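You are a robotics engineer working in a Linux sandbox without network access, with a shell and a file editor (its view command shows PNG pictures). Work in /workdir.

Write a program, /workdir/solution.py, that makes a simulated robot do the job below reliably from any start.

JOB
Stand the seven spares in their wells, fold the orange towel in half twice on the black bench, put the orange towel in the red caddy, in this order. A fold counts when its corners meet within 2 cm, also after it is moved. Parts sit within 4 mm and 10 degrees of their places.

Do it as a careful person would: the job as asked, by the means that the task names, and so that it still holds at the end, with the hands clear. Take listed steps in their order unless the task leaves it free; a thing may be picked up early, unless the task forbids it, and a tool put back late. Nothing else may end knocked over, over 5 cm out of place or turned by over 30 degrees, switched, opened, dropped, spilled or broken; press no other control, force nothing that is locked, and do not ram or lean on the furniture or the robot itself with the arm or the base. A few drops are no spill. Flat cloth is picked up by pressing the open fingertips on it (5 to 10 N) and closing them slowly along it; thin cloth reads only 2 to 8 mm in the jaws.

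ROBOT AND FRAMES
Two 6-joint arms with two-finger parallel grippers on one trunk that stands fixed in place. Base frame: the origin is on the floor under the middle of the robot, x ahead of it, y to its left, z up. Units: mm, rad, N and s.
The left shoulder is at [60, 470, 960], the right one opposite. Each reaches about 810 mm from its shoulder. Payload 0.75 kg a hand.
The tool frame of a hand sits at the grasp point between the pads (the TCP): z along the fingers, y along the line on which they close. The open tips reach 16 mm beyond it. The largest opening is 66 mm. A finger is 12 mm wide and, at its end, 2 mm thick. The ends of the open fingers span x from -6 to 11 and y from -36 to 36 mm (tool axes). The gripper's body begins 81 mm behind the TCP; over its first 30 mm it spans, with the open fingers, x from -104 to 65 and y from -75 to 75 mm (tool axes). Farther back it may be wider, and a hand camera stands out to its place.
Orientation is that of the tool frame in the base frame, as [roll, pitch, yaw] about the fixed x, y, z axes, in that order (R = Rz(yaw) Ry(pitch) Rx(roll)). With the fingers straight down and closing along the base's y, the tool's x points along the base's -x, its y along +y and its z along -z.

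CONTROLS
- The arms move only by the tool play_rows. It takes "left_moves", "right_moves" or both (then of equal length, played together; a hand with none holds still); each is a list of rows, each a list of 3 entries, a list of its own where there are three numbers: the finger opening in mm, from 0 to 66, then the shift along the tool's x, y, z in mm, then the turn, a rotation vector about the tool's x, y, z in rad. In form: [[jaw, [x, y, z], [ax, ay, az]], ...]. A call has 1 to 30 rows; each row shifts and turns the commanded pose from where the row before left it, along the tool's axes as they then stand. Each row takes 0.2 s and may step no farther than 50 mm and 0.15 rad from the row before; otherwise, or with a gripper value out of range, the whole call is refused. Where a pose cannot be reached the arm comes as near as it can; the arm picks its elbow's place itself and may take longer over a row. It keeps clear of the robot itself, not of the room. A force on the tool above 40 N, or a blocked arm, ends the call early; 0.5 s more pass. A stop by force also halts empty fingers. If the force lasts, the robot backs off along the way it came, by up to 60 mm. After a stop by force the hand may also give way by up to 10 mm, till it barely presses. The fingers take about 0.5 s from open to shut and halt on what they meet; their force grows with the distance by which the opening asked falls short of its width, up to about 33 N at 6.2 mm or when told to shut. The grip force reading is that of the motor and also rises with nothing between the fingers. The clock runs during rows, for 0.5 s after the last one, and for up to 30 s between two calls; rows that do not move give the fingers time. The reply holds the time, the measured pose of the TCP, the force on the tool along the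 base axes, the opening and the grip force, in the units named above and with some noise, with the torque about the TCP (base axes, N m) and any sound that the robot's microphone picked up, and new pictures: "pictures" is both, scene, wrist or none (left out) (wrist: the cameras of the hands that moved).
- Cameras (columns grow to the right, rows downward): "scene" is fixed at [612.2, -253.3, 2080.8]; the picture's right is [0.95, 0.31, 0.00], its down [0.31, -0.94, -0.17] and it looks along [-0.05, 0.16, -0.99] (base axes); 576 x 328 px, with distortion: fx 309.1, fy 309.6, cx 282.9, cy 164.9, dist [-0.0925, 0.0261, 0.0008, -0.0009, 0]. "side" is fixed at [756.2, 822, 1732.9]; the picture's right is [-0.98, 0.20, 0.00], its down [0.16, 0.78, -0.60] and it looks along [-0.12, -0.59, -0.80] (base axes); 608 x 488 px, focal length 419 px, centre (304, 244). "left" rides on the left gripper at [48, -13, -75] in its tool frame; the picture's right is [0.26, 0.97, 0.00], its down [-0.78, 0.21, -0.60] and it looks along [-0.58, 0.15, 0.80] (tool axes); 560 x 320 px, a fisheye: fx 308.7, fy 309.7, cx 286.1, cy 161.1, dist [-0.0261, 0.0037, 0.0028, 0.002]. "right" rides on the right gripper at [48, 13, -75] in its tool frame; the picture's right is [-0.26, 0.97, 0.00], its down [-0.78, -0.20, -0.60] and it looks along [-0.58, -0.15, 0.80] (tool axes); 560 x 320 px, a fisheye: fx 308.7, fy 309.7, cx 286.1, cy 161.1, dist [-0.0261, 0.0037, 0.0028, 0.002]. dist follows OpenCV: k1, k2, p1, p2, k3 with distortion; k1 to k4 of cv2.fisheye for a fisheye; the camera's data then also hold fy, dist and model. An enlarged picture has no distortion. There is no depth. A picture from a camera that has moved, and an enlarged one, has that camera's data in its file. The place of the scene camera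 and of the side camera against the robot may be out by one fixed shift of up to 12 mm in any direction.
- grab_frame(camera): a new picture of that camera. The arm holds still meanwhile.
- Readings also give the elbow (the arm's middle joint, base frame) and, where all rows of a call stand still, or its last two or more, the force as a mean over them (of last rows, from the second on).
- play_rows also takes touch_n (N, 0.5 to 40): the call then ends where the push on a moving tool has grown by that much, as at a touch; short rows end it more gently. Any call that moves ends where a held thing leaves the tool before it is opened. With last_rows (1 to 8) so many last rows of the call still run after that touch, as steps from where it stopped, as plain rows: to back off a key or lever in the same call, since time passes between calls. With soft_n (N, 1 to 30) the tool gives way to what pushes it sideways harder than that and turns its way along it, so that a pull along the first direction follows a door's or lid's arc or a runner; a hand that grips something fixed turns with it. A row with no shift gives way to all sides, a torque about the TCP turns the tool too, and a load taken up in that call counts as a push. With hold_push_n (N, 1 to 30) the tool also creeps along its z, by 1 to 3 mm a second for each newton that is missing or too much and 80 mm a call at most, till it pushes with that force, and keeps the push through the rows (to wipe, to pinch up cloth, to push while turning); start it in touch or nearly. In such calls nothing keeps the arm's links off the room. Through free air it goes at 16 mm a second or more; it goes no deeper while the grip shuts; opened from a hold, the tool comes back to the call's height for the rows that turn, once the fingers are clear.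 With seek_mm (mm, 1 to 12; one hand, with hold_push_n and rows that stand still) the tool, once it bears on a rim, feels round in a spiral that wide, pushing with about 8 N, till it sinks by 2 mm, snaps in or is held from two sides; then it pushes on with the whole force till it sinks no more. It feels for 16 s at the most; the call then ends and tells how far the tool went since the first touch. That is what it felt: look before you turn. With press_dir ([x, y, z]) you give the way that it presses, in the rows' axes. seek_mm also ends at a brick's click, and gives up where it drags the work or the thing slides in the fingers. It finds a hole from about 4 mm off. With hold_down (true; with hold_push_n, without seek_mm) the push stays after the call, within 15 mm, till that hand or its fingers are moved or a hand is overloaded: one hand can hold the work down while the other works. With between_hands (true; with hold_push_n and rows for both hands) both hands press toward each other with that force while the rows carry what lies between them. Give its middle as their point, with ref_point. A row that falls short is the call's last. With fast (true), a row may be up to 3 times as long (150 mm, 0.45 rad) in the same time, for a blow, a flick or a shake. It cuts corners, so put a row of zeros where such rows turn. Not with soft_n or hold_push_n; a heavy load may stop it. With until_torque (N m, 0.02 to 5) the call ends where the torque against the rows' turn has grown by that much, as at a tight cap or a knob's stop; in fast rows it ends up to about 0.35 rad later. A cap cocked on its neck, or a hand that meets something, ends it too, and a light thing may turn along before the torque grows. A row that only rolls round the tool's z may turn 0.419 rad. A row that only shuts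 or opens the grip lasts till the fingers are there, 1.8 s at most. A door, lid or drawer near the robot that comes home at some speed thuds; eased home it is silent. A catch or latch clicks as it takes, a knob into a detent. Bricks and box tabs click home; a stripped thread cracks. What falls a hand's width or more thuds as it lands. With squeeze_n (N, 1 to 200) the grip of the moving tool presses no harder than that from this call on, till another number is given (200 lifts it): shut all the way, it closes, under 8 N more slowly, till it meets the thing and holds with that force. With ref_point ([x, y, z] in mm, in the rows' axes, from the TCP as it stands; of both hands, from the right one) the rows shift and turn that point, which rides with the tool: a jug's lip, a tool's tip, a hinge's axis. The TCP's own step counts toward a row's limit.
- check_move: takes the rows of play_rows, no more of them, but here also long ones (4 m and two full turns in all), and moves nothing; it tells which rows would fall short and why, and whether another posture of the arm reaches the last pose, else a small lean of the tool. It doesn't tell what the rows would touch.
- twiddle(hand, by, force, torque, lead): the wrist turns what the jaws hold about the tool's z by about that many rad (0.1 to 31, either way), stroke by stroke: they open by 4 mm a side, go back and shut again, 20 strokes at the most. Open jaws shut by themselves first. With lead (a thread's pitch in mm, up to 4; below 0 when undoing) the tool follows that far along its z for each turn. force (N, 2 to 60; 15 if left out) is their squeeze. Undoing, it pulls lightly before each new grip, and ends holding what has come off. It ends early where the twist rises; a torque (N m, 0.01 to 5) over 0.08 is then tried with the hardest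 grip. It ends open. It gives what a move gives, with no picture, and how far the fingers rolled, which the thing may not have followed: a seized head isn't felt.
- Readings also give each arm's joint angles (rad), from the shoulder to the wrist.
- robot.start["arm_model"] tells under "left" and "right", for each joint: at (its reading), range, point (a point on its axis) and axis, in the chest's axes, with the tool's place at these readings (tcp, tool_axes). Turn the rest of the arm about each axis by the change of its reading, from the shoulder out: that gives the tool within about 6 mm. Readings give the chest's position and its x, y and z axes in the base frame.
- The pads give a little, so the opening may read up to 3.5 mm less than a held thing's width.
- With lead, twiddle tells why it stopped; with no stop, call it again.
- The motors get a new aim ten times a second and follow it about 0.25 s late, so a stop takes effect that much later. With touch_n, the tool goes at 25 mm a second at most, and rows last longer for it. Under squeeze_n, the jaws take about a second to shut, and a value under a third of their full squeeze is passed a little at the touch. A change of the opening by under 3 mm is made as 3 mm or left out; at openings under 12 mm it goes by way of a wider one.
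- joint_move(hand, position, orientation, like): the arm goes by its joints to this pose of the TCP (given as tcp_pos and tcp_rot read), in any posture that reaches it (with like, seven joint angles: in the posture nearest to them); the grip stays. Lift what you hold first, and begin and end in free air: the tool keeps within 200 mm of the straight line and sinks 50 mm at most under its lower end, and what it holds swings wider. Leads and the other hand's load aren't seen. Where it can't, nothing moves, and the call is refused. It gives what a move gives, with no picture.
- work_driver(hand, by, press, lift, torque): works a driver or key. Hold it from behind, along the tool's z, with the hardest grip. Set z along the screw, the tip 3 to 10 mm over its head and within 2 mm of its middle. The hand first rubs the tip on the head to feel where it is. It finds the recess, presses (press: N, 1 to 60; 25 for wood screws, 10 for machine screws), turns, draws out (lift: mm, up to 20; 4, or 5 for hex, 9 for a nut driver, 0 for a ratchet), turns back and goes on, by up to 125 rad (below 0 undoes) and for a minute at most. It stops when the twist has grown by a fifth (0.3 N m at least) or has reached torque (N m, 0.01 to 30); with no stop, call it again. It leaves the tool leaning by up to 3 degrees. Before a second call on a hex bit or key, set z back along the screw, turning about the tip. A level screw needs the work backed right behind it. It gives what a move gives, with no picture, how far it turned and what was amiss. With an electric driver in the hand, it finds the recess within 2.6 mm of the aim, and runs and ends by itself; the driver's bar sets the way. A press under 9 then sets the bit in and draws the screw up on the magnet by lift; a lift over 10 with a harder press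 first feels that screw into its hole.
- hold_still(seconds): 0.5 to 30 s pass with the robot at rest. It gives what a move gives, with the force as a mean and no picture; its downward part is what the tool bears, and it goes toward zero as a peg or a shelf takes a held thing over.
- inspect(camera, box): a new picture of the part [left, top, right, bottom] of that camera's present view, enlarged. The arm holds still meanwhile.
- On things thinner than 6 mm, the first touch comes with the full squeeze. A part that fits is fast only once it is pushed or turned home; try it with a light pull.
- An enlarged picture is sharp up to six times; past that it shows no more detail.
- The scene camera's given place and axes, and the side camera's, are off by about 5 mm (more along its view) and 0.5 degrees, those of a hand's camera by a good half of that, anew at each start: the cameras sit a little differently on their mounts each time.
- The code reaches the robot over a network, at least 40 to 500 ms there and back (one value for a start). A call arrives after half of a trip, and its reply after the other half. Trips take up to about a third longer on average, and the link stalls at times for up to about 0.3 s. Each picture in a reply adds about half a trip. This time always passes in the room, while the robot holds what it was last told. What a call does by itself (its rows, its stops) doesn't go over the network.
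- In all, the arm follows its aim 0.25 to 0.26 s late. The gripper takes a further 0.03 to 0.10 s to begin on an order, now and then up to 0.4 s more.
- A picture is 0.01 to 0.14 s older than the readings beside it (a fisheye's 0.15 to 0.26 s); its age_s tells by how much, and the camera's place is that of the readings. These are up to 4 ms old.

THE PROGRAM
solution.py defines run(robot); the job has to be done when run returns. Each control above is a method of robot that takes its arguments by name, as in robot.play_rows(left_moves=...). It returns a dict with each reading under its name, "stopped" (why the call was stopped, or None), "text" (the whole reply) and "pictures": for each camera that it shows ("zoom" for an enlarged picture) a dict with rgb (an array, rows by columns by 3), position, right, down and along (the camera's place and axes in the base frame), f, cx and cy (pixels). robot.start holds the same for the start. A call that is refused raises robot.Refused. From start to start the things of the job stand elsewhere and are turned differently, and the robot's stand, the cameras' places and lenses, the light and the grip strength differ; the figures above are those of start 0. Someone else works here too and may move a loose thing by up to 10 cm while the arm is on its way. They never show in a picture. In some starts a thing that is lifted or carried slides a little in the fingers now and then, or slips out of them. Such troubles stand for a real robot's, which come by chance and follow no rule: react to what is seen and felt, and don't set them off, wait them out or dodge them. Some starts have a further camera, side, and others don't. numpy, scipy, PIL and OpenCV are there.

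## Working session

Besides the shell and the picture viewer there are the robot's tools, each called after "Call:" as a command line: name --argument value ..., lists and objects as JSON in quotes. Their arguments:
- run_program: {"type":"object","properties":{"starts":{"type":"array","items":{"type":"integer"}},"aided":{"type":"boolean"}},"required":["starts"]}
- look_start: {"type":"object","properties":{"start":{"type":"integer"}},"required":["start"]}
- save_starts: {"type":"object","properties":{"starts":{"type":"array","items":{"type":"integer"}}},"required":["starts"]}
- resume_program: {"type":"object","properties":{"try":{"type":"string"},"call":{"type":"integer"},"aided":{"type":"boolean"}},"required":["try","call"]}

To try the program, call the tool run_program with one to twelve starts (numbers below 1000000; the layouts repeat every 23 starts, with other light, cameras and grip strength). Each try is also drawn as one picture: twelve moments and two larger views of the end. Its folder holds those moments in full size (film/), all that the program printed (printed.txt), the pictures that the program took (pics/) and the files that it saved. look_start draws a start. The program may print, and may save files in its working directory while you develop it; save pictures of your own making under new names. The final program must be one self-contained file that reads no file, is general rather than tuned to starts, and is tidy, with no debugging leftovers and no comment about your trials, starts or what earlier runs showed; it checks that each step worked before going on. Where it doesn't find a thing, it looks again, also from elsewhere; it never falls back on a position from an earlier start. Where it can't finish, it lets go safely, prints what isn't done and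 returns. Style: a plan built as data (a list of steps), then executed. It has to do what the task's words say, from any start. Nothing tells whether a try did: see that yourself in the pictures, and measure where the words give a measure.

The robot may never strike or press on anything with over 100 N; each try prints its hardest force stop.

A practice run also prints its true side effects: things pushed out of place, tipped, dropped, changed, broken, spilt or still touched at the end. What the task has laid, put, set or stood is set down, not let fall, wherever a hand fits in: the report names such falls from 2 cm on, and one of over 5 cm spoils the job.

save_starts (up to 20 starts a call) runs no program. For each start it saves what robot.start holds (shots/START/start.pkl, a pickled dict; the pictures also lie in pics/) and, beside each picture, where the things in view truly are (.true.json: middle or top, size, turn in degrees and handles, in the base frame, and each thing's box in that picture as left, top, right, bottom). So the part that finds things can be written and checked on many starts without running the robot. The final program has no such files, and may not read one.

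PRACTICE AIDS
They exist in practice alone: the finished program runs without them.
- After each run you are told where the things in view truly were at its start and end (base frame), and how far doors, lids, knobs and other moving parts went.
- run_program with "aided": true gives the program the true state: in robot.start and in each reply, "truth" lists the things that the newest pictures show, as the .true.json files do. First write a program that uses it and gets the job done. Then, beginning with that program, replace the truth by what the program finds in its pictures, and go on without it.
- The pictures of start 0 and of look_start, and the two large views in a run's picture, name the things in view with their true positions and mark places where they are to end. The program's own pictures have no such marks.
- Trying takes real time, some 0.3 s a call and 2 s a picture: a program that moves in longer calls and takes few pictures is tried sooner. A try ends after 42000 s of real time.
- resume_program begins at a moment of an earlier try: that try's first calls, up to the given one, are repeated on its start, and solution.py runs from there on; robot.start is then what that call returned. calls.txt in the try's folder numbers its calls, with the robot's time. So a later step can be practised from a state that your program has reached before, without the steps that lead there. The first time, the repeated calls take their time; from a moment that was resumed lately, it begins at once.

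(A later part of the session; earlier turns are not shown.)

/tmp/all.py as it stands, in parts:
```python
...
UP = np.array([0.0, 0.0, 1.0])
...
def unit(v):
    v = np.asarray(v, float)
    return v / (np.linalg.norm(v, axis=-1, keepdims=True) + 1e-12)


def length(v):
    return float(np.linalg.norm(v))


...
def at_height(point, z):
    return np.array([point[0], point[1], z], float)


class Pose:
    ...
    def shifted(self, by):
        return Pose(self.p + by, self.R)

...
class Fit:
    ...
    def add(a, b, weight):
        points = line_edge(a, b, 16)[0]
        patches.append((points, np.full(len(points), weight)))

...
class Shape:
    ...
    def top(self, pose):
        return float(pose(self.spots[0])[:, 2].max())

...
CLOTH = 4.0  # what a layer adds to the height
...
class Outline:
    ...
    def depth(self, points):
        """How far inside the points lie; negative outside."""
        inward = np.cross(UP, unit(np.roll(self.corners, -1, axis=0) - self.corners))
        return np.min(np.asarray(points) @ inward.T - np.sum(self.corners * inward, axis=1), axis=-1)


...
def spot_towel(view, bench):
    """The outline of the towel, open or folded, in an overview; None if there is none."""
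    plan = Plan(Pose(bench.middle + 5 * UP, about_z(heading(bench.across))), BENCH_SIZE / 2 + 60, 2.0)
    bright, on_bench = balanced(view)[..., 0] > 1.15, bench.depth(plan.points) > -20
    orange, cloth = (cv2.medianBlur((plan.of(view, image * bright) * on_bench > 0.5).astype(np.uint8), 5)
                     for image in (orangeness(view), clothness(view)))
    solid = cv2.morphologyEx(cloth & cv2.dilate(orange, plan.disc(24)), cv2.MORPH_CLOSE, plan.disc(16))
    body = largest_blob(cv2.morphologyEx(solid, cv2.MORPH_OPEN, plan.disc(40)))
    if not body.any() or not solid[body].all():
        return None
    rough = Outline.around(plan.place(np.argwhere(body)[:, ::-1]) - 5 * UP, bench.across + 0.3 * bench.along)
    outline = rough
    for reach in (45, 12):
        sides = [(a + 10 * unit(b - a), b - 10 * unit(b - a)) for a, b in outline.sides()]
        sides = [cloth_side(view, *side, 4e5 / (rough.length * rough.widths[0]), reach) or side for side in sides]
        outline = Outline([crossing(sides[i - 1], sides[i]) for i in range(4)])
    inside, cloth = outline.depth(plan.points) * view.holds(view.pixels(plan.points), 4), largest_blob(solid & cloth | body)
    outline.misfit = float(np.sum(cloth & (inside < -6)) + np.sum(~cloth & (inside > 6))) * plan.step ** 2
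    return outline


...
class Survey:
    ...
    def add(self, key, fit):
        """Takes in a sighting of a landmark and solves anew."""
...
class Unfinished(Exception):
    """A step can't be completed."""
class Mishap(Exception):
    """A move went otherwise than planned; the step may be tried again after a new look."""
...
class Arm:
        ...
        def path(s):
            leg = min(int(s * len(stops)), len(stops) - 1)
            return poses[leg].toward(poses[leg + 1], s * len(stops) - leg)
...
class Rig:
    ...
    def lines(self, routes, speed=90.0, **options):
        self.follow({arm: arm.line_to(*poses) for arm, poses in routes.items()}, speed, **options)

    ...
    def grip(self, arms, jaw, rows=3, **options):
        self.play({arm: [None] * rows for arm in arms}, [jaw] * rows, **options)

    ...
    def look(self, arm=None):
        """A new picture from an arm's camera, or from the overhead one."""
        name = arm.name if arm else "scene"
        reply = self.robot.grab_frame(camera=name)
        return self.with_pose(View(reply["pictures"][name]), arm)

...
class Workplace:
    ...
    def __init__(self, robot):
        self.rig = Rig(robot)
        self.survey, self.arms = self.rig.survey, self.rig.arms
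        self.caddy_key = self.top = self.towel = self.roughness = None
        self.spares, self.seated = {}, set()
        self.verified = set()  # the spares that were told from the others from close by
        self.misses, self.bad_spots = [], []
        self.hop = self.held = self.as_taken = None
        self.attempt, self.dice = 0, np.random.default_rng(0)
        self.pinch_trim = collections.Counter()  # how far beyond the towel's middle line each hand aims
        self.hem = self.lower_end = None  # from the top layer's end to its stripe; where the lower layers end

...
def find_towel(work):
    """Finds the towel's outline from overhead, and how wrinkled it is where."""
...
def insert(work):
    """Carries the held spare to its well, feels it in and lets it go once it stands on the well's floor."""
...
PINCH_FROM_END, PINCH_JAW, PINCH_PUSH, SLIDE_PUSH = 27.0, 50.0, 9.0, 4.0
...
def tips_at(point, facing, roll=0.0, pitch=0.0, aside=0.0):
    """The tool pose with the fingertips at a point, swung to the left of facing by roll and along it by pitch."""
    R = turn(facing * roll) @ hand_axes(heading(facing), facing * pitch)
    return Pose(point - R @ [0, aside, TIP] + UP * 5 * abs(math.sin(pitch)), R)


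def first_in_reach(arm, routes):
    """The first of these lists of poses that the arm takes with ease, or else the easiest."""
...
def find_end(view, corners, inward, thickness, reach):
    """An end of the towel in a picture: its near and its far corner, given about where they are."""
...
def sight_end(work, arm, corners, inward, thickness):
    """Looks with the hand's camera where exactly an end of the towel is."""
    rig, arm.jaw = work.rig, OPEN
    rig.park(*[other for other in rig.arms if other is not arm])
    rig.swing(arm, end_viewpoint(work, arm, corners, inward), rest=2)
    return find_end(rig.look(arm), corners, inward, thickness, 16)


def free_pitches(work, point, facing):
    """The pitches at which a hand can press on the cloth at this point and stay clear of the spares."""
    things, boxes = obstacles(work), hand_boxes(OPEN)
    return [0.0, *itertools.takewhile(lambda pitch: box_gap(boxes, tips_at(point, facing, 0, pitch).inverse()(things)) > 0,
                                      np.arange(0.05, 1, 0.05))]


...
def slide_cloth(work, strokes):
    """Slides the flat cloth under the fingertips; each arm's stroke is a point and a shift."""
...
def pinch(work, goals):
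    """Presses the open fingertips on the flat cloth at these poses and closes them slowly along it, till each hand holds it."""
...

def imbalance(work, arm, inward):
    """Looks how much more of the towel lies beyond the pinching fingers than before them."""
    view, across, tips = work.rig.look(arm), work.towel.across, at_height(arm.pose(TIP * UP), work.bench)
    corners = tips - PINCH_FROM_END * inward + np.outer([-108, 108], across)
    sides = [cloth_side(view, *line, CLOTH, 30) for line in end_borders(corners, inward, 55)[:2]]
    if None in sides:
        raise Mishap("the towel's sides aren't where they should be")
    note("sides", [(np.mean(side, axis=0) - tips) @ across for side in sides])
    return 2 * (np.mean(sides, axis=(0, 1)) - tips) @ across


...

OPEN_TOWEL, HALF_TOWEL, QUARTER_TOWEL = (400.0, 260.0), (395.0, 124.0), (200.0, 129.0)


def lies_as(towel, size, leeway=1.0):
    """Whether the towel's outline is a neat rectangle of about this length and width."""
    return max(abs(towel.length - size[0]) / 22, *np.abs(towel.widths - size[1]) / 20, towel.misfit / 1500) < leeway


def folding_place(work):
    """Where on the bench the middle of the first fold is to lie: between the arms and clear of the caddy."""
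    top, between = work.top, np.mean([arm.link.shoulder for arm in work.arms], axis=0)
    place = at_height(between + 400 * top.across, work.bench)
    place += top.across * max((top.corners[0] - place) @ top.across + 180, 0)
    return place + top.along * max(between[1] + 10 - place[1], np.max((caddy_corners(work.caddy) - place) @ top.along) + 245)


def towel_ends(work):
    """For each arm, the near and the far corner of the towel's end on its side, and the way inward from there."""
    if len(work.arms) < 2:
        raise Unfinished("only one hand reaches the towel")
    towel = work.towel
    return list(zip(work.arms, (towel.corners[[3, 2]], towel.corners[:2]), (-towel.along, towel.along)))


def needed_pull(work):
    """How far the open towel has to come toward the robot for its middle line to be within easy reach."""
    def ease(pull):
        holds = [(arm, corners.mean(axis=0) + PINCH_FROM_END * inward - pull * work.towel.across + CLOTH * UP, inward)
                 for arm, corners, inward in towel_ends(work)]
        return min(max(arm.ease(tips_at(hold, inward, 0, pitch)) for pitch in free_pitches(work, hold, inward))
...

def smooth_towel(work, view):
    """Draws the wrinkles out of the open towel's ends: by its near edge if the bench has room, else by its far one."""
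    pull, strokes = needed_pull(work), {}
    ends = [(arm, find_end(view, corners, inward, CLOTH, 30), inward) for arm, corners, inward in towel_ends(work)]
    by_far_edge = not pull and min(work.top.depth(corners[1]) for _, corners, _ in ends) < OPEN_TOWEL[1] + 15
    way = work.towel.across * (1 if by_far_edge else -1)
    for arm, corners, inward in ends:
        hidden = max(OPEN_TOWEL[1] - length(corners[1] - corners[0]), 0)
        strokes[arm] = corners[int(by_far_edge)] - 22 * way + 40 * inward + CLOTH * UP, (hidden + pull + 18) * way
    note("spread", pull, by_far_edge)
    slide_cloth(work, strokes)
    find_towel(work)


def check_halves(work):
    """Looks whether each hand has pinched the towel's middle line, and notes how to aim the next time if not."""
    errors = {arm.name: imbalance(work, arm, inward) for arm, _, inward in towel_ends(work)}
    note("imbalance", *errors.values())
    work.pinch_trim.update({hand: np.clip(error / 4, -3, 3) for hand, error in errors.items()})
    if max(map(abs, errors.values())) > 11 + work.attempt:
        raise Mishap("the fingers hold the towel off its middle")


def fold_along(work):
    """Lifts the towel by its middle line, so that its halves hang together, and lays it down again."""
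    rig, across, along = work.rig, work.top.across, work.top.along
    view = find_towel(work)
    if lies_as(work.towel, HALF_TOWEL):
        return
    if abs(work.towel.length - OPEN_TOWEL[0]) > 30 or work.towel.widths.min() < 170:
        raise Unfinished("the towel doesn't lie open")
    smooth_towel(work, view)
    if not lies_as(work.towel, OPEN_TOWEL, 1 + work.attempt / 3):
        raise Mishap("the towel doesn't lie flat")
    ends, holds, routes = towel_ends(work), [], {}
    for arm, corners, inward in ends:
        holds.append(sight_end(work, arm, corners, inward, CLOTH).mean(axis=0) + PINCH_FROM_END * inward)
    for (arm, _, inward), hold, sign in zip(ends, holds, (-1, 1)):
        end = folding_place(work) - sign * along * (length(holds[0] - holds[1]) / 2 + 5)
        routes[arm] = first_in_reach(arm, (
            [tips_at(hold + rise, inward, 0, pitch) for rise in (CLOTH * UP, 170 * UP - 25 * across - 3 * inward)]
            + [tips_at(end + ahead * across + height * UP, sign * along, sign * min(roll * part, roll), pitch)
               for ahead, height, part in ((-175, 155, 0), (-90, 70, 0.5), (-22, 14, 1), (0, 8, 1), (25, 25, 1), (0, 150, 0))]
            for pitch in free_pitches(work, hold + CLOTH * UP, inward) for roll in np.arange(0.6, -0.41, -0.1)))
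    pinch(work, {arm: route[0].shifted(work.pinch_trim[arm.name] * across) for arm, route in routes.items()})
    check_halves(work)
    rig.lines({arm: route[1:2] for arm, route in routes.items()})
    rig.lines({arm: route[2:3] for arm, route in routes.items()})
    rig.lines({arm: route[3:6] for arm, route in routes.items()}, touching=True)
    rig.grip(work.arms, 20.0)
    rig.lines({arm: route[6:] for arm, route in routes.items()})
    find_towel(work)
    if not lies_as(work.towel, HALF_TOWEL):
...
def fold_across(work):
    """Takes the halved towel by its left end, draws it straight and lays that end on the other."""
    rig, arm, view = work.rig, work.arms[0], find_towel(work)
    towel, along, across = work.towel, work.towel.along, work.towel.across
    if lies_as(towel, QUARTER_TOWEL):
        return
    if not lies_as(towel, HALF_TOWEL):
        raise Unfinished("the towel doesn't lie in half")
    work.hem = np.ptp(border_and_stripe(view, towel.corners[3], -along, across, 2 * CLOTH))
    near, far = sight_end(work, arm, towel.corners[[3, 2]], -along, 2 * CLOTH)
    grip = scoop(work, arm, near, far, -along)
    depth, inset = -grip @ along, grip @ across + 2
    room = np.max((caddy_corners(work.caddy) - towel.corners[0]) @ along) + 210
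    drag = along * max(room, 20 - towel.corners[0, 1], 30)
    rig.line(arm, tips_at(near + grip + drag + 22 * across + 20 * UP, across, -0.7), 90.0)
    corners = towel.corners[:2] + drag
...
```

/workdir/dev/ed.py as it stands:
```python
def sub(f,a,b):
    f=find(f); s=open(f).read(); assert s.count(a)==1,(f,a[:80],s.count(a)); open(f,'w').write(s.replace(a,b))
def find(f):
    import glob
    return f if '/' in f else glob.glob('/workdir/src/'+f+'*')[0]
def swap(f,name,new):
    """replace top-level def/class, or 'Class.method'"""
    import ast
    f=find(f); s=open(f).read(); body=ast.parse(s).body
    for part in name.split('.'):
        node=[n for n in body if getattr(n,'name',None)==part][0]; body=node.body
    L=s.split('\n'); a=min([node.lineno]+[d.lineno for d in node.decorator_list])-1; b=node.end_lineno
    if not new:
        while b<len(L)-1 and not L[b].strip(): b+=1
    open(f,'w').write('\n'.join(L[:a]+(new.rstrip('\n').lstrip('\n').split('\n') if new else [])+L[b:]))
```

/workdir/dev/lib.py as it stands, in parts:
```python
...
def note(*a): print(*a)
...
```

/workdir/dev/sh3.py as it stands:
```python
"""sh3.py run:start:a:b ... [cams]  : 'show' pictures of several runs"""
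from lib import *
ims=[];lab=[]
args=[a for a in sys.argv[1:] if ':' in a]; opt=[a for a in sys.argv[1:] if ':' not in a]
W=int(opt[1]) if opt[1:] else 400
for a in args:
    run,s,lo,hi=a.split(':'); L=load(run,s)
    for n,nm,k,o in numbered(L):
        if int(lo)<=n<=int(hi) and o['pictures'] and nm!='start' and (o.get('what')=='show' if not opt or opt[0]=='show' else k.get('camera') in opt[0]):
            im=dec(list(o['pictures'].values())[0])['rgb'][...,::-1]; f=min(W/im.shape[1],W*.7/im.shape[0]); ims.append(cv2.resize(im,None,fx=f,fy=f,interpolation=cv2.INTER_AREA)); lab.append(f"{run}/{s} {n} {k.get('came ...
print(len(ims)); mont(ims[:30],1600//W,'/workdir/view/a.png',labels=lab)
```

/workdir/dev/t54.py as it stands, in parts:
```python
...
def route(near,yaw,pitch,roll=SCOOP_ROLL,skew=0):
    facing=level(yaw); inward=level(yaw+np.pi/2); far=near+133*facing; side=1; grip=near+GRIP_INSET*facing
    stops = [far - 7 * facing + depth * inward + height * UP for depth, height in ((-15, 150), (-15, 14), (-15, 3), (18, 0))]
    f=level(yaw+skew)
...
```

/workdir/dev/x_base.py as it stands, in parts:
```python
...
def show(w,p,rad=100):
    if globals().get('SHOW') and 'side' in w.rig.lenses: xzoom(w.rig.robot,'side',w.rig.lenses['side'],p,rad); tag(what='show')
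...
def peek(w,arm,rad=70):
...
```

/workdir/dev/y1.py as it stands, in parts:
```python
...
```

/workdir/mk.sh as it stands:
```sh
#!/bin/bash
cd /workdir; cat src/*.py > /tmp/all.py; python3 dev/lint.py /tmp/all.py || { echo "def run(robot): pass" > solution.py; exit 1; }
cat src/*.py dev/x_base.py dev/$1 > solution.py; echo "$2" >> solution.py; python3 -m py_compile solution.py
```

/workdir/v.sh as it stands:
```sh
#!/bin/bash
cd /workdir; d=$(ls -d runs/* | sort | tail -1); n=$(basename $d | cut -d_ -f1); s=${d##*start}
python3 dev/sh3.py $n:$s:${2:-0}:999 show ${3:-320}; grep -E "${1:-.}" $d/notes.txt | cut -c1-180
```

View /workdir/view/a.png

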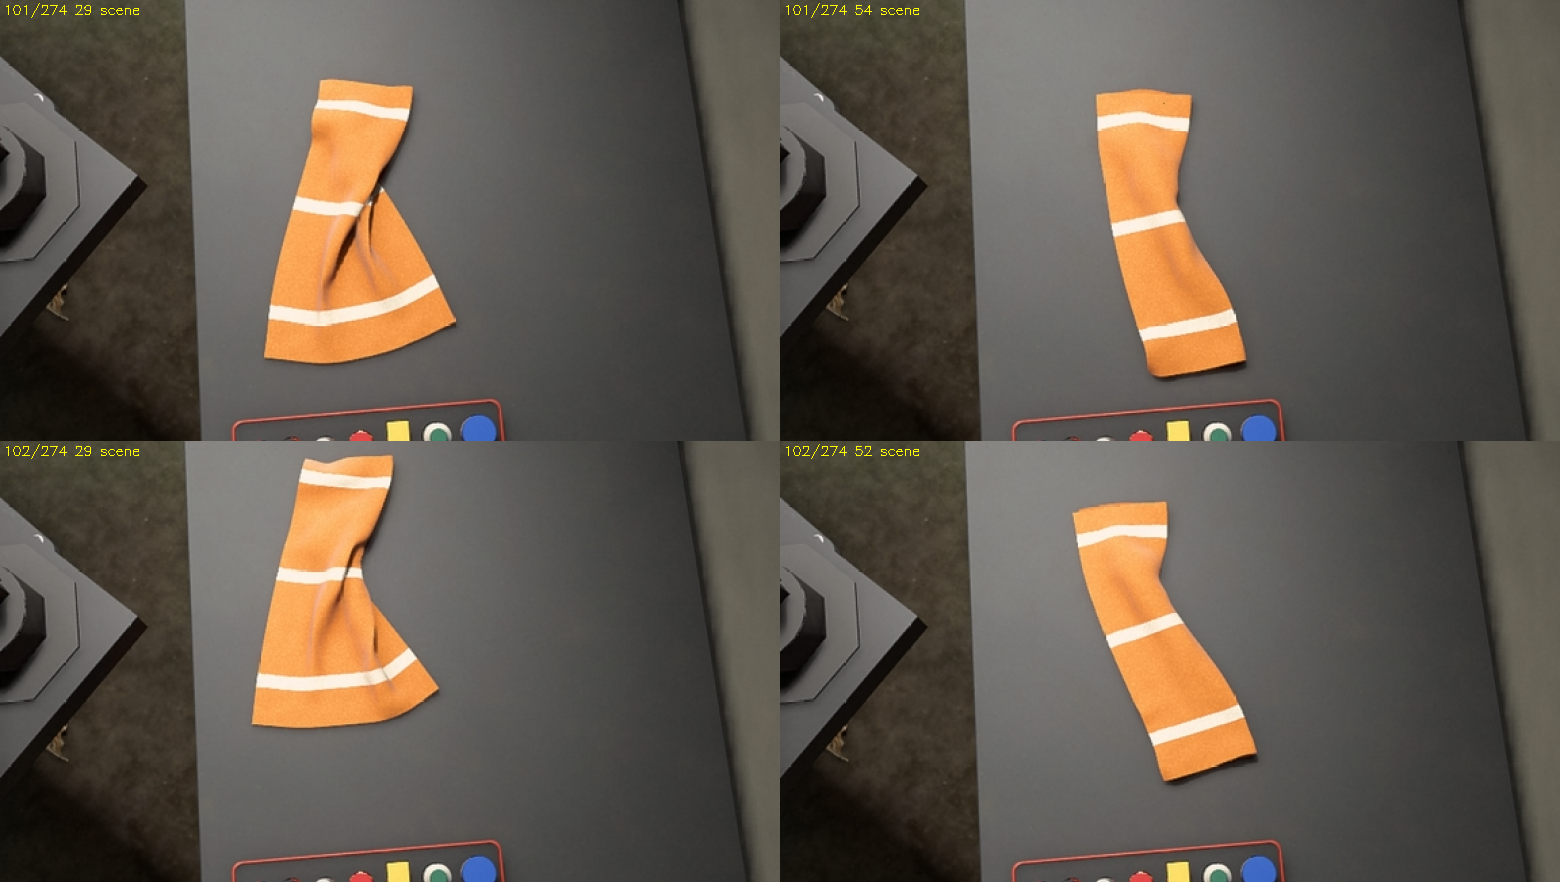

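```bash
cd /workdir && python3 - <<'E'
import sys; sys.path.insert(0,'dev')
from ed import *
sub('38','''(inside > 6))) * plan.step ** 2
''','''(inside > 6))) * plan.step ** 2
    outline.spots = plan.points[cloth] - 5 * UP
''')
sub('80','''        self.hem =''','''        self.end_folded = False  # whether a lone hand has halved the towel at one end
        self.hem =''')
sub('88','''def imbalance(work, arm, inward):''','''def imbalance(work, arm, across, inward):''')
sub('88','''    view, across, tips = work.rig.look(arm), work.towel.across, at_height(''','''    view, tips = work.rig.look(arm), at_height(''')
swap('90','towel_ends','''
def towel_ends(work):
    """For each end of the towel, the arm that works there, its near and its far corner, and the way inward from there."""
    towel = work.towel
    return [(work.arms[0], towel.corners[[3, 2]], -towel.along), (work.arms[-1], towel.corners[:2], towel.along)]


def fanned_end(work):
    """Like towel_ends, the end that still lies open while the other is halved."""
    spots, sign = work.towel.spots, (-1, 1)[FIRST]
    corners = np.array([spots[np.argmax(spots @ (sign * work.top.along + side * work.top.across))] for side in (-1.5, 1.5)])
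    return work.arms[0], corners, sign * np.cross(unit(corners[1] - corners[0]), UP)
''')
swap('90','smooth_towel','''
def smooth_ends(work, ends, pull=0):
    """Draws the wrinkles out of open ends of the towel: by its near edge if the bench has room, else by its far one."""
    by_far_edge = not pull and min(work.top.depth(corners[1]) for _, corners, _ in ends) < OPEN_TOWEL[1] + 15
    strokes = []
    for arm, corners, inward in ends:
        way = unit(corners[1] - corners[0]) * (1 if by_far_edge else -1)
        hidden = max(OPEN_TOWEL[1] - length(corners[1] - corners[0]), 0)
        strokes.append((arm, (corners[int(by_far_edge)] - 22 * way + 40 * inward + CLOTH * UP, (hidden + pull + 18) * way)))
    note("spread", pull, by_far_edge)
    for first in range(0, len(strokes), len(work.arms)):
        slide_cloth(work, dict(strokes[first:first + len(work.arms)]))
    find_towel(work)
''')
swap('90','check_halves','''
def check_halves(work, ends):
    """Looks whether each hand has pinched the towel's middle line, and notes how to aim the next time if not."""
    errors = {arm.name: imbalance(work, arm, unit(far - near), inward) for arm, (near, far), inward in ends}
    note("imbalance", *errors.values())
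    work.pinch_trim.update({hand: np.clip(error / 4, -3, 3) for hand, error in errors.items()})
    if max(map(abs, errors.values())) > 11 + work.attempt:
        raise Mishap("the fingers hold the towel off its middle")


def halve_ends(work, ends):
    """Lifts ends of the towel by their middles, so that the halves hang together, and lays them down away from the robot."""
    rig, across, routes = work.rig, work.top.across, {}
    holds = [sight_end(work, *end, CLOTH).mean(axis=0) + PINCH_FROM_END * end[2] for end in ends]
    for (arm, _, inward), hold in zip(ends, holds):
        sign = np.sign(inward @ work.top.along)
        facing = sign * work.top.along
        if len(ends) > 1:
            place, slack, stops = folding_place(work) - facing * (length(holds[0] - holds[1]) / 2 + 5), 3, LAY_BOTH_ENDS
        else:
            place, slack, stops = hold, 40, LAY_SECOND_END if work.end_folded else LAY_FIRST_END
        stops = [*stops, np.add(stops[-1], (25, 0, 17, 0)), np.add(stops[-1], (0, 0, 142, -1))]
        routes[arm] = first_in_reach(arm, (
            [tips_at(hold + rise, inward, 0, pitch) for rise in (CLOTH * UP, 170 * UP - 25 * across - 3 * inward if slack < 5 else 150 * UP - 25 * across + slack * inward)]
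            + [tips_at(place + ahead * across + back * facing + height * UP, facing, sign * min(roll * part, roll), pitch)
               for ahead, back, height, part in stops]
            for pitch in free_pitches(work, hold + CLOTH * UP, inward) for roll in np.arange(0.6, -0.41, -0.1)))
    pinch(work, {arm: route[0].shifted(work.pinch_trim[arm.name] * across) for arm, route in routes.items()})
    check_halves(work, ends)
    rig.lines({arm: route[1:2] for arm, route in routes.items()})
    rig.lines({arm: route[2:3] for arm, route in routes.items()})
    peek(work, arm, 250)
    rig.lines({arm: route[3:-2] for arm, route in routes.items()}, touching=True)
    note("laid", arm.pose, route_end := routes[arm][-3])
    peek(work, arm, 250)
    rig.grip(list(routes), 20.0)
    rig.lines({arm: route[-2:] for arm, route in routes.items()})
    find_towel(work)
''')
swap('90','fold_along','''
def fold_along(work):
    """Smooths the towel and halves it: both ends at once, or one after the other where only one hand reaches it."""
    view = find_towel(work)
    if lies_as(work.towel, HALF_TOWEL, LEEWAY):
        return
    if work.end_folded:
        smooth_ends(work, [fanned_end(work)])
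    else:
        if abs(work.towel.length - OPEN_TOWEL[0]) > 30 or work.towel.widths.min() < 170:
            raise Unfinished("the towel doesn't lie open")
        ends = [(arm, find_end(view, corners, inward, CLOTH, 30), inward) for arm, corners, inward in towel_ends(work)]
        smooth_ends(work, ends, needed_pull(work))
        if not lies_as(work.towel, OPEN_TOWEL, 1 + work.attempt / 3):
            raise Mishap("the towel doesn't lie flat")
        halve_ends(work, towel_ends(work)[FIRST:][:len(work.arms)])
    if len(work.arms) < 2:
        work.end_folded = True
        halve_ends(work, [fanned_end(work)])
    if not lies_as(work.towel, HALF_TOWEL, LEEWAY):
        raise Mishap("the towel's long edges don't meet")
''')
sub('90','''(200.0, 129.0)
''','''(200.0, 129.0)
# How a pinch is laid down: its way from the robot and toward the other end, its height, and its part of the hand's roll.
LAY_BOTH_ENDS = ((-175, 0, 155, 0), (-90, 0, 70, 0.5), (-22, 0, 14, 1), (0, 0, 8, 1))
LAY_FIRST_END = ((-75, 30, 150, 0), (-5, 20, 80, 0.5), (60, 15, 14, 1), (80, 15, 8, 1))
LAY_SECOND_END = ((-120, 20, 170, 0), (-40, -25, 80, 0.5), (20, -45, 14, 1), (80, -60, 8, 1), (100, -110, 8, 1))
FIRST, LEEWAY = 1, 2
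''')
sub('90','''    if not lies_as(towel, HALF_TOWEL):
        raise Unfinished''','''    if not lies_as(towel, HALF_TOWEL, LEEWAY):
        raise Unfinished''')
sub('90','route_end := routes[arm][-3]','routes[arm][-3]')
E
./mk.sh y1.py "TRIES=3;SHOW=2;RESUME=('098_start274',309,11);UPTO=14"
```

```text
(no output)
```

Call:
resume_program --try "098_start274" --call 309 --aided true

```text
start 274: the program ran to its end; ended at 799 s after 105 calls; force stops 0; side effects: none; picture: runs/103_start274/film.png
truly, at the start (base frame, mm): grease pot middle [592.0, -853.0, 771.0], turned -93.0 degrees; small descaler bottle middle [698.0, -532.0, 789.0], turned -75.0 degrees; yellow thermostat carton middle [566.0, -739.0, 782.0], turned -38.0 degrees; drain valve middle [485.0, -598.0, 775.0], turned -102.0 degrees; anode rod middle [396.0, -545.0, 796.0], turned -165.0 degrees; sealant stick middle [651.0, -728.0, 783.0], turned -132.0 degrees; blue lamp carton middle [400.0, -626.0, 775.0], turned 73.0 degrees; orange towel middle [299.0, -833.0, 752.0], its own corners [[68.0, -889.0, 750.0], [250.0, -1063.0, 752.0], [525.0, -773.0, 750.0], [349.0, -605.0, 750.0]], 97% lying open; black bench top [370.0, -971.0, 747.0], turned -138.0 degrees; red caddy top [-14.0, -1137.0, 751.0], turned -138.0 degrees; red caddy middle [13.0, -1113.0, 762.0], turned -138.0 degrees
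truly, at the end (base frame, mm): grease pot middle [187.0, -1141.0, 775.0], turned -157.0 degrees; small descaler bottle middle [152.0, -1103.0, 793.0], turned -154.0 degrees; yellow thermostat carton middle [120.0, -1067.0, 786.0], turned -139.0 degrees; drain valve middle [88.0, -1033.0, 779.0], turned -167.0 degrees; anode rod middle [58.0, -999.0, 800.0], turned 132.0 degrees; sealant stick middle [29.0, -967.0, 787.0], turned 179.0 degrees; blue lamp carton middle [0.0, -934.0, 779.0], turned 44.0 degrees; orange towel middle [386.0, -788.0, 757.0], its own corners [[191.0, -855.0, 754.0], [190.0, -863.0, 750.0], [500.0, -654.0, 750.0], [514.0, -644.0, 767.0]], 44% lying open; black bench top [370.0, -971.0, 747.0], turned -138.0 degrees; red caddy top [-14.0, -1137.0, 751.0], turned -138.0 degrees
While trying to fold the towel in half along its length: the towel's long edges don't meet
While trying to fold the towel in half along its length: the towel is out of the right arm's reach
While trying to fold the towel in half along its length: the towel is out of the right arm's reach
UNFINISHED fold the towel in half along its length it went wrong 3 times
```

```bash
cd /workdir && ./v.sh "TRUE|MISHAP|UNFIN|imbal|reach|laid|stagger|STEP|\] towel|Error"
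```

```text
15
[309] STEP fold the towel in half along its length
[313] towel [   60.8  -888.1   244.6 -1065.9   522.8  -772.1   351.5  -605.9] 404.83 [255.7 238.7] 0.00
[313] TRUE ((68 -889 1) (250 -1063 3) (525 -773 1) (349 -605 1)) 0.97 gaps (252 243 400 400 471 469)
[331] towel [   62.   -887.8   244.8 -1065.7   522.9  -772.1   337.5  -596.3] 402.76 [255.1 255.5] 48.00
[331] TRUE ((64 -883 1) (250 -1062 4) (525 -773 1) (336 -595 1)) 1.00 gaps (258 260 399 396 474 475)
[344] imbalance 4.56
[349] laid [  231.4 -1001.2   772.7][-174.7   -0.1 -137.5] [  234.3 -1001.3   772.9][-174.3    0.  -137.5]
[357] towel [  105.6  -953.5   208.3 -1015.5   489.5  -766.1   317.5  -602.3] 388.56 [118.8 236.9] 5056.00
[357] TRUE ((134 -956 1) (147 -938 1) (485 -807 1) (316 -618 1)) 0.63 gaps (22 254 362 384 381 362)
[368] imbalance -0.32
[373] laid [ 532.1 -729.9  774.3][-174.2    0.1   42.3] [ 534.9 -725.6  772.9][-174.3    0.    42.5]
[381] towel [ 168.6 -861.9  256.2 -941.2  575.3 -714.4  483.7 -630.6] 391.20 [115.6 121.5] 3180.00
[381] TRUE ((184 -865 2) (187 -872 1) (466 -653 1) (478 -632 14)) 0.42 gaps (8 24 355 375 353 377)
[381] MISHAP fold the towel in half along its length the towel's long edges don't meet
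[384] towel [ 168.7 -861.8  256.4 -940.8  575.1 -714.3  483.6 -630.6] 390.82 [115.4 121.4] 3132.00
[384] TRUE ((184 -865 2) (187 -872 1) (466 -653 1) (478 -632 14)) 0.42 gaps (8 24 355 375 353 377)
[384] reach right 10 -0.00
[393] towel [ 167.9 -851.8  226.1 -914.5  589.1 -734.1  507.7 -630.8] 404.67 [ 83.2 130.1] 2912.00
[393] TRUE ((186 -862 4) (188 -869 1) (489 -653 1) (505 -637 17)) 0.43 gaps (7 23 370 390 368 393)
[396] reach right 10 -0.13
[396] MISHAP fold the towel in half along its length the towel is out of the right arm's reach
[401] towel [ 168.  -851.8  226.1 -914.6  589.1 -734.2  507.7 -630.7] 404.61 [ 83.3 130.2] 2904.00
[401] TRUE ((186 -862 4) (188 -869 1) (489 -653 1) (505 -637 17)) 0.43 gaps (7 23 370 390 368 393)
[401] reach right 11 -0.01
[412] towel [ 170.3 -846.   218.3 -898.1  593.9 -743.9  518.6 -637.7] 404.78 [ 68.1 128.7] 3412.00
[412] TRUE ((191 -855 5) (190 -863 1) (500 -654 1) (514 -644 18)) 0.44 gaps (8 17 374 386 369 391)
[414] reach right 10 -0.17
[414] MISHAP fold the towel in half along its length the towel is out of the right arm's reach
[414] UNFINISHED it went wrong 3 times
```

View /workdir/view/a.png

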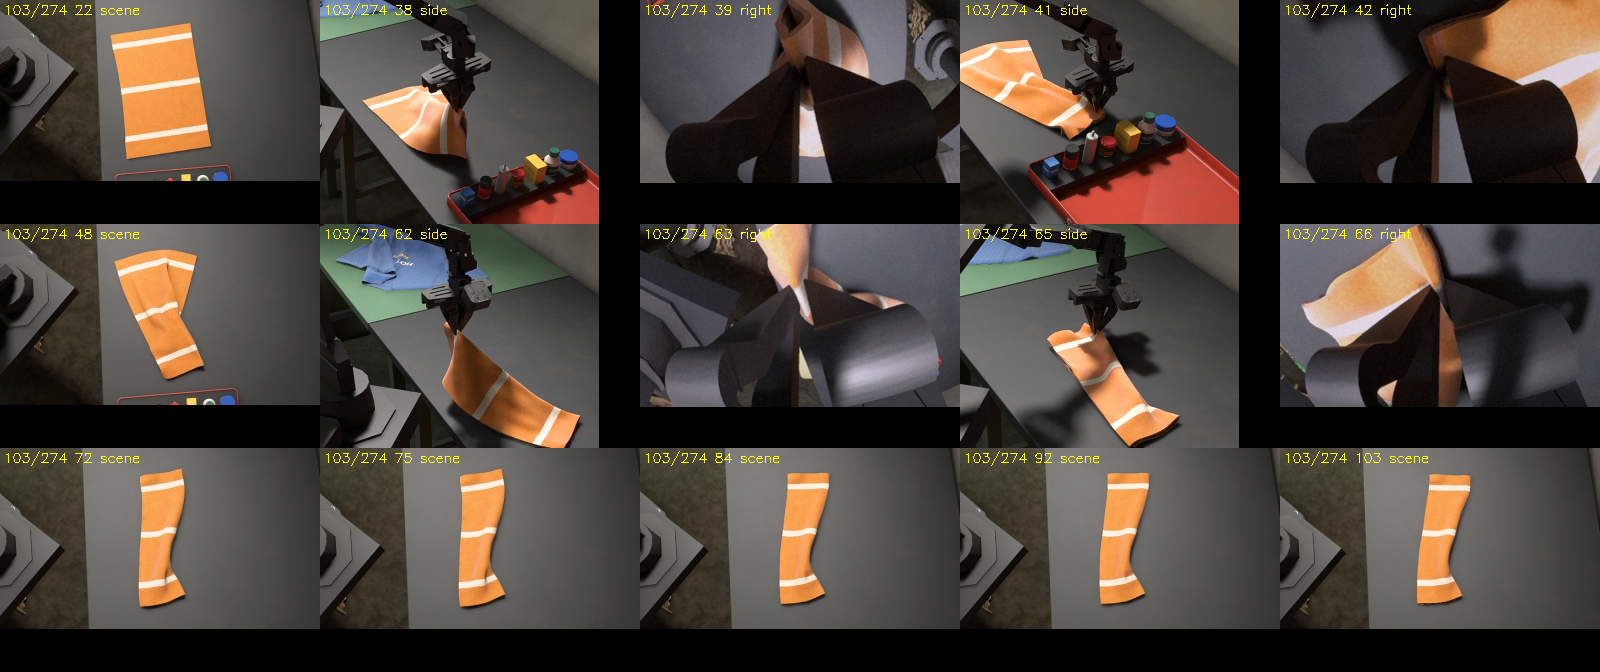

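```bash
cd /workdir && python3 - <<'E'
import sys; sys.path.insert(0,'dev')
from ed import *
sub('90','place, slack, stops = hold, 40,','place, slack, stops = hold + across * ((folding_place(work) - hold) @ across), 40,')
sub('90','''    peek(work, arm, 250)
    rig.lines({arm: route[3''','''    show(work, work.towel.middle, 300)
    rig.lines({arm: route[3''')
sub('90','''    peek(work, arm, 250)
''','''''')
E
./mk.sh y1.py "TRIES=1;SHOW=2;RESUME=('098_start274',309,11);UPTO=14;FIRST=0;LEEWAY=3;LAY_FIRST_END=((-165,-15,160,0),(-90,-40,80,.5),(-22,-50,14,1),(0,-50,8,1));LAY_SECOND_END=((-165,10,170,0),(-85,-30,80,.5),(-22,-48,14,1),(45,-60,8,1))"
```

```text
(no output)
```

Call:
resume_program --try "098_start274" --call 309 --aided true

```text
start 274: the program ran to its end; ended at 700 s after 63 calls; force stops 0; side effects: none; picture: runs/104_start274/film.png
truly, at the start (base frame, mm): grease pot middle [592.0, -853.0, 771.0], turned -93.0 degrees; small descaler bottle middle [698.0, -532.0, 789.0], turned -75.0 degrees; yellow thermostat carton middle [566.0, -739.0, 782.0], turned -38.0 degrees; drain valve middle [485.0, -598.0, 775.0], turned -102.0 degrees; anode rod middle [396.0, -545.0, 796.0], turned -165.0 degrees; sealant stick middle [651.0, -728.0, 783.0], turned -132.0 degrees; blue lamp carton middle [400.0, -626.0, 775.0], turned 73.0 degrees; orange towel middle [299.0, -833.0, 752.0], its own corners [[68.0, -889.0, 750.0], [250.0, -1063.0, 752.0], [525.0, -773.0, 750.0], [349.0, -605.0, 750.0]], 97% lying open; black bench top [370.0, -971.0, 747.0], turned -138.0 degrees; red caddy top [-14.0, -1137.0, 751.0], turned -138.0 degrees; red caddy middle [13.0, -1113.0, 762.0], turned -138.0 degrees
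truly, at the end (base frame, mm): grease pot middle [187.0, -1141.0, 775.0], turned -157.0 degrees; small descaler bottle middle [152.0, -1103.0, 793.0], turned -154.0 degrees; yellow thermostat carton middle [120.0, -1067.0, 786.0], turned -139.0 degrees; drain valve middle [88.0, -1033.0, 779.0], turned -167.0 degrees; anode rod middle [58.0, -999.0, 800.0], turned 132.0 degrees; sealant stick middle [29.0, -967.0, 787.0], turned 179.0 degrees; blue lamp carton middle [0.0, -934.0, 779.0], turned 44.0 degrees; orange towel middle [282.0, -764.0, 758.0], its own corners [[126.0, -882.0, 751.0], [136.0, -872.0, 750.0], [387.0, -583.0, 750.0], [371.0, -581.0, 755.0]], 43% lying open; black bench top [370.0, -971.0, 747.0], turned -138.0 degrees; red caddy top [-14.0, -1137.0, 751.0], turned -138.0 degrees
While trying to fold the towel in half along its length: the towel's long edges don't meet
UNFINISHED fold the towel in half along its length it went wrong 1 times
```

```bash
cd /workdir && ./v.sh "TRUE|MISHAP|UNFIN|imbal|reach|stagger|STEP|\] towel|Error"
```

```text
5
[309] STEP fold the towel in half along its length
[313] towel [   60.7  -888.1   244.6 -1065.9   522.8  -772.1   351.5  -605.9] 404.83 [255.7 238.7] 0.00
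[313] TRUE ((68 -889 1) (250 -1063 3) (525 -773 1) (349 -605 1)) 0.97 gaps (252 243 400 400 471 469)
[330] towel [   60.5  -885.2   245.  -1065.    522.8  -772.4   338.9  -597.2] 402.03 [257.6 254. ] 104.00
[330] TRUE ((63 -880 1) (249 -1062 4) (525 -773 1) (336 -595 1)) 1.00 gaps (260 260 400 395 474 475)
[342] imbalance 0.48
[352] towel [  97.  -826.2  321.8 -926.9  453.3 -640.6  318.5 -464.2] 369.08 [245.6 202.8] 21324.00
[352] TRUE ((108 -823 1) (350 -904 7) (405 -572 1) (393 -568 6)) 0.58 gaps (255 13 337 382 389 339)
[362] imbalance 1.10
[372] towel [ 114.5 -882.9  220.8 -963.5  430.3 -654.4  361.1 -541.1] 397.36 [133.3 121.7] 5584.00
[372] TRUE ((126 -882 2) (136 -872 1) (387 -583 1) (371 -581 6)) 0.43 gaps (14 16 383 388 397 374)
[372] MISHAP fold the towel in half along its length the towel's long edges don't meet
[372] UNFINISHED it went wrong 1 times
```

View /workdir/view/a.png

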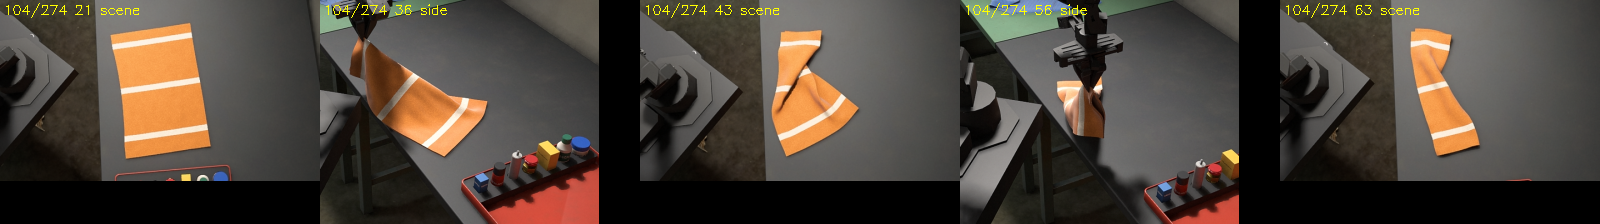

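```bash
cd /workdir && python3 - <<'E'
import sys; sys.path.insert(0,'dev')
from ed import *
sub('90','place, slack, stops = hold + across * ((folding_place(work) - hold) @ across), 40,','place, slack, stops = hold, 40,')
sub('90','150 * UP - 25 * across + slack','150 * UP + slack')
E
./mk.sh y1.py "TRIES=1;SHOW=2;RESUME=('098_start274',309,11);UPTO=14;FIRST=0;LEEWAY=3;LAY_FIRST_END=((-20,-45,155,0),(45,-35,80,.5),(90,-20,14,1),(105,-15,8,1));LAY_SECOND_END=((-130,55,165,0),(-55,-5,80,.5),(10,-40,14,1),(45,-55,8,1))"
```

```text
(no output)
```

Call:
resume_program --try "098_start274" --call 309 --aided true

```text
start 274: the program ran to its end; ended at 704 s after 63 calls; force stops 0; side effects: none; picture: runs/105_start274/film.png
truly, at the start (base frame, mm): grease pot middle [592.0, -853.0, 771.0], turned -93.0 degrees; small descaler bottle middle [698.0, -532.0, 789.0], turned -75.0 degrees; yellow thermostat carton middle [566.0, -739.0, 782.0], turned -38.0 degrees; drain valve middle [485.0, -598.0, 775.0], turned -102.0 degrees; anode rod middle [396.0, -545.0, 796.0], turned -165.0 degrees; sealant stick middle [651.0, -728.0, 783.0], turned -132.0 degrees; blue lamp carton middle [400.0, -626.0, 775.0], turned 73.0 degrees; orange towel middle [299.0, -833.0, 752.0], its own corners [[68.0, -889.0, 750.0], [250.0, -1063.0, 752.0], [525.0, -773.0, 750.0], [349.0, -605.0, 750.0]], 97% lying open; black bench top [370.0, -971.0, 747.0], turned -138.0 degrees; red caddy top [-14.0, -1137.0, 751.0], turned -138.0 degrees; red caddy middle [13.0, -1113.0, 762.0], turned -138.0 degrees
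truly, at the end (base frame, mm): grease pot middle [187.0, -1141.0, 775.0], turned -157.0 degrees; small descaler bottle middle [152.0, -1103.0, 793.0], turned -154.0 degrees; yellow thermostat carton middle [120.0, -1067.0, 786.0], turned -139.0 degrees; drain valve middle [88.0, -1033.0, 779.0], turned -167.0 degrees; anode rod middle [58.0, -999.0, 800.0], turned 132.0 degrees; sealant stick middle [29.0, -967.0, 787.0], turned 179.0 degrees; blue lamp carton middle [0.0, -934.0, 779.0], turned 44.0 degrees; orange towel middle [325.0, -807.0, 759.0], its own corners [[143.0, -883.0, 750.0], [156.0, -872.0, 750.0], [489.0, -676.0, 750.0], [465.0, -662.0, 750.0]], 41% lying open; black bench top [370.0, -971.0, 747.0], turned -138.0 degrees; red caddy top [-14.0, -1137.0, 751.0], turned -138.0 degrees
While trying to fold the towel in half along its length: the towel's long edges don't meet
UNFINISHED fold the towel in half along its length it went wrong 1 times
```

```bash
cd /workdir && ./v.sh "TRUE|MISHAP|UNFIN|imbal|reach|stagger|STEP|\] towel|Error"
```

```text
5
[309] STEP fold the towel in half along its length
[313] towel [   60.8  -888.1   244.6 -1065.9   522.8  -772.1   351.5  -605.9] 404.83 [255.7 238.7] 0.00
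[313] TRUE ((68 -889 1) (250 -1063 3) (525 -773 1) (349 -605 1)) 0.97 gaps (252 243 400 400 471 469)
[331] towel [   63.8  -888.2   244.7 -1065.6   523.1  -772.    336.4  -595.9] 402.11 [253.3 256.6] 128.00
[331] TRUE ((64 -881 1) (250 -1062 5) (525 -773 1) (335 -595 1)) 1.00 gaps (260 260 399 394 473 475)
[342] imbalance 0.03
[352] towel [ 111.5 -819.2  317.7 -991.   497.5 -679.3  449.6 -566.3] 383.06 [268.1 111.7] 12160.00
[352] TRUE ((131 -812 1) (327 -978 5) (492 -659 1) (481 -652 19)) 0.64 gaps (257 13 359 385 392 361)
[362] imbalance 4.42
[372] towel [ 126.7 -877.5  212.2 -985.7  506.9 -723.7  443.3 -638.2] 395.31 [137.8 106.4] 5684.00
[372] TRUE ((143 -883 1) (156 -872 1) (489 -676 1) (465 -662 1)) 0.41 gaps (17 28 386 391 403 374)
[372] MISHAP fold the towel in half along its length the towel's long edges don't meet
[372] UNFINISHED it went wrong 1 times
```

View /workdir/view/a.png

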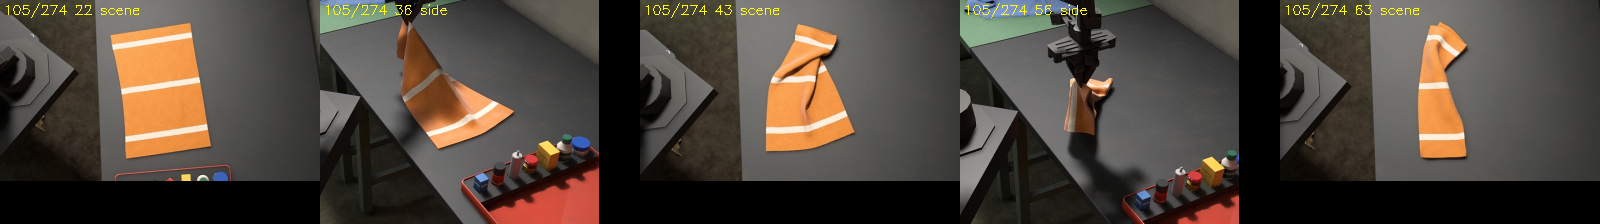

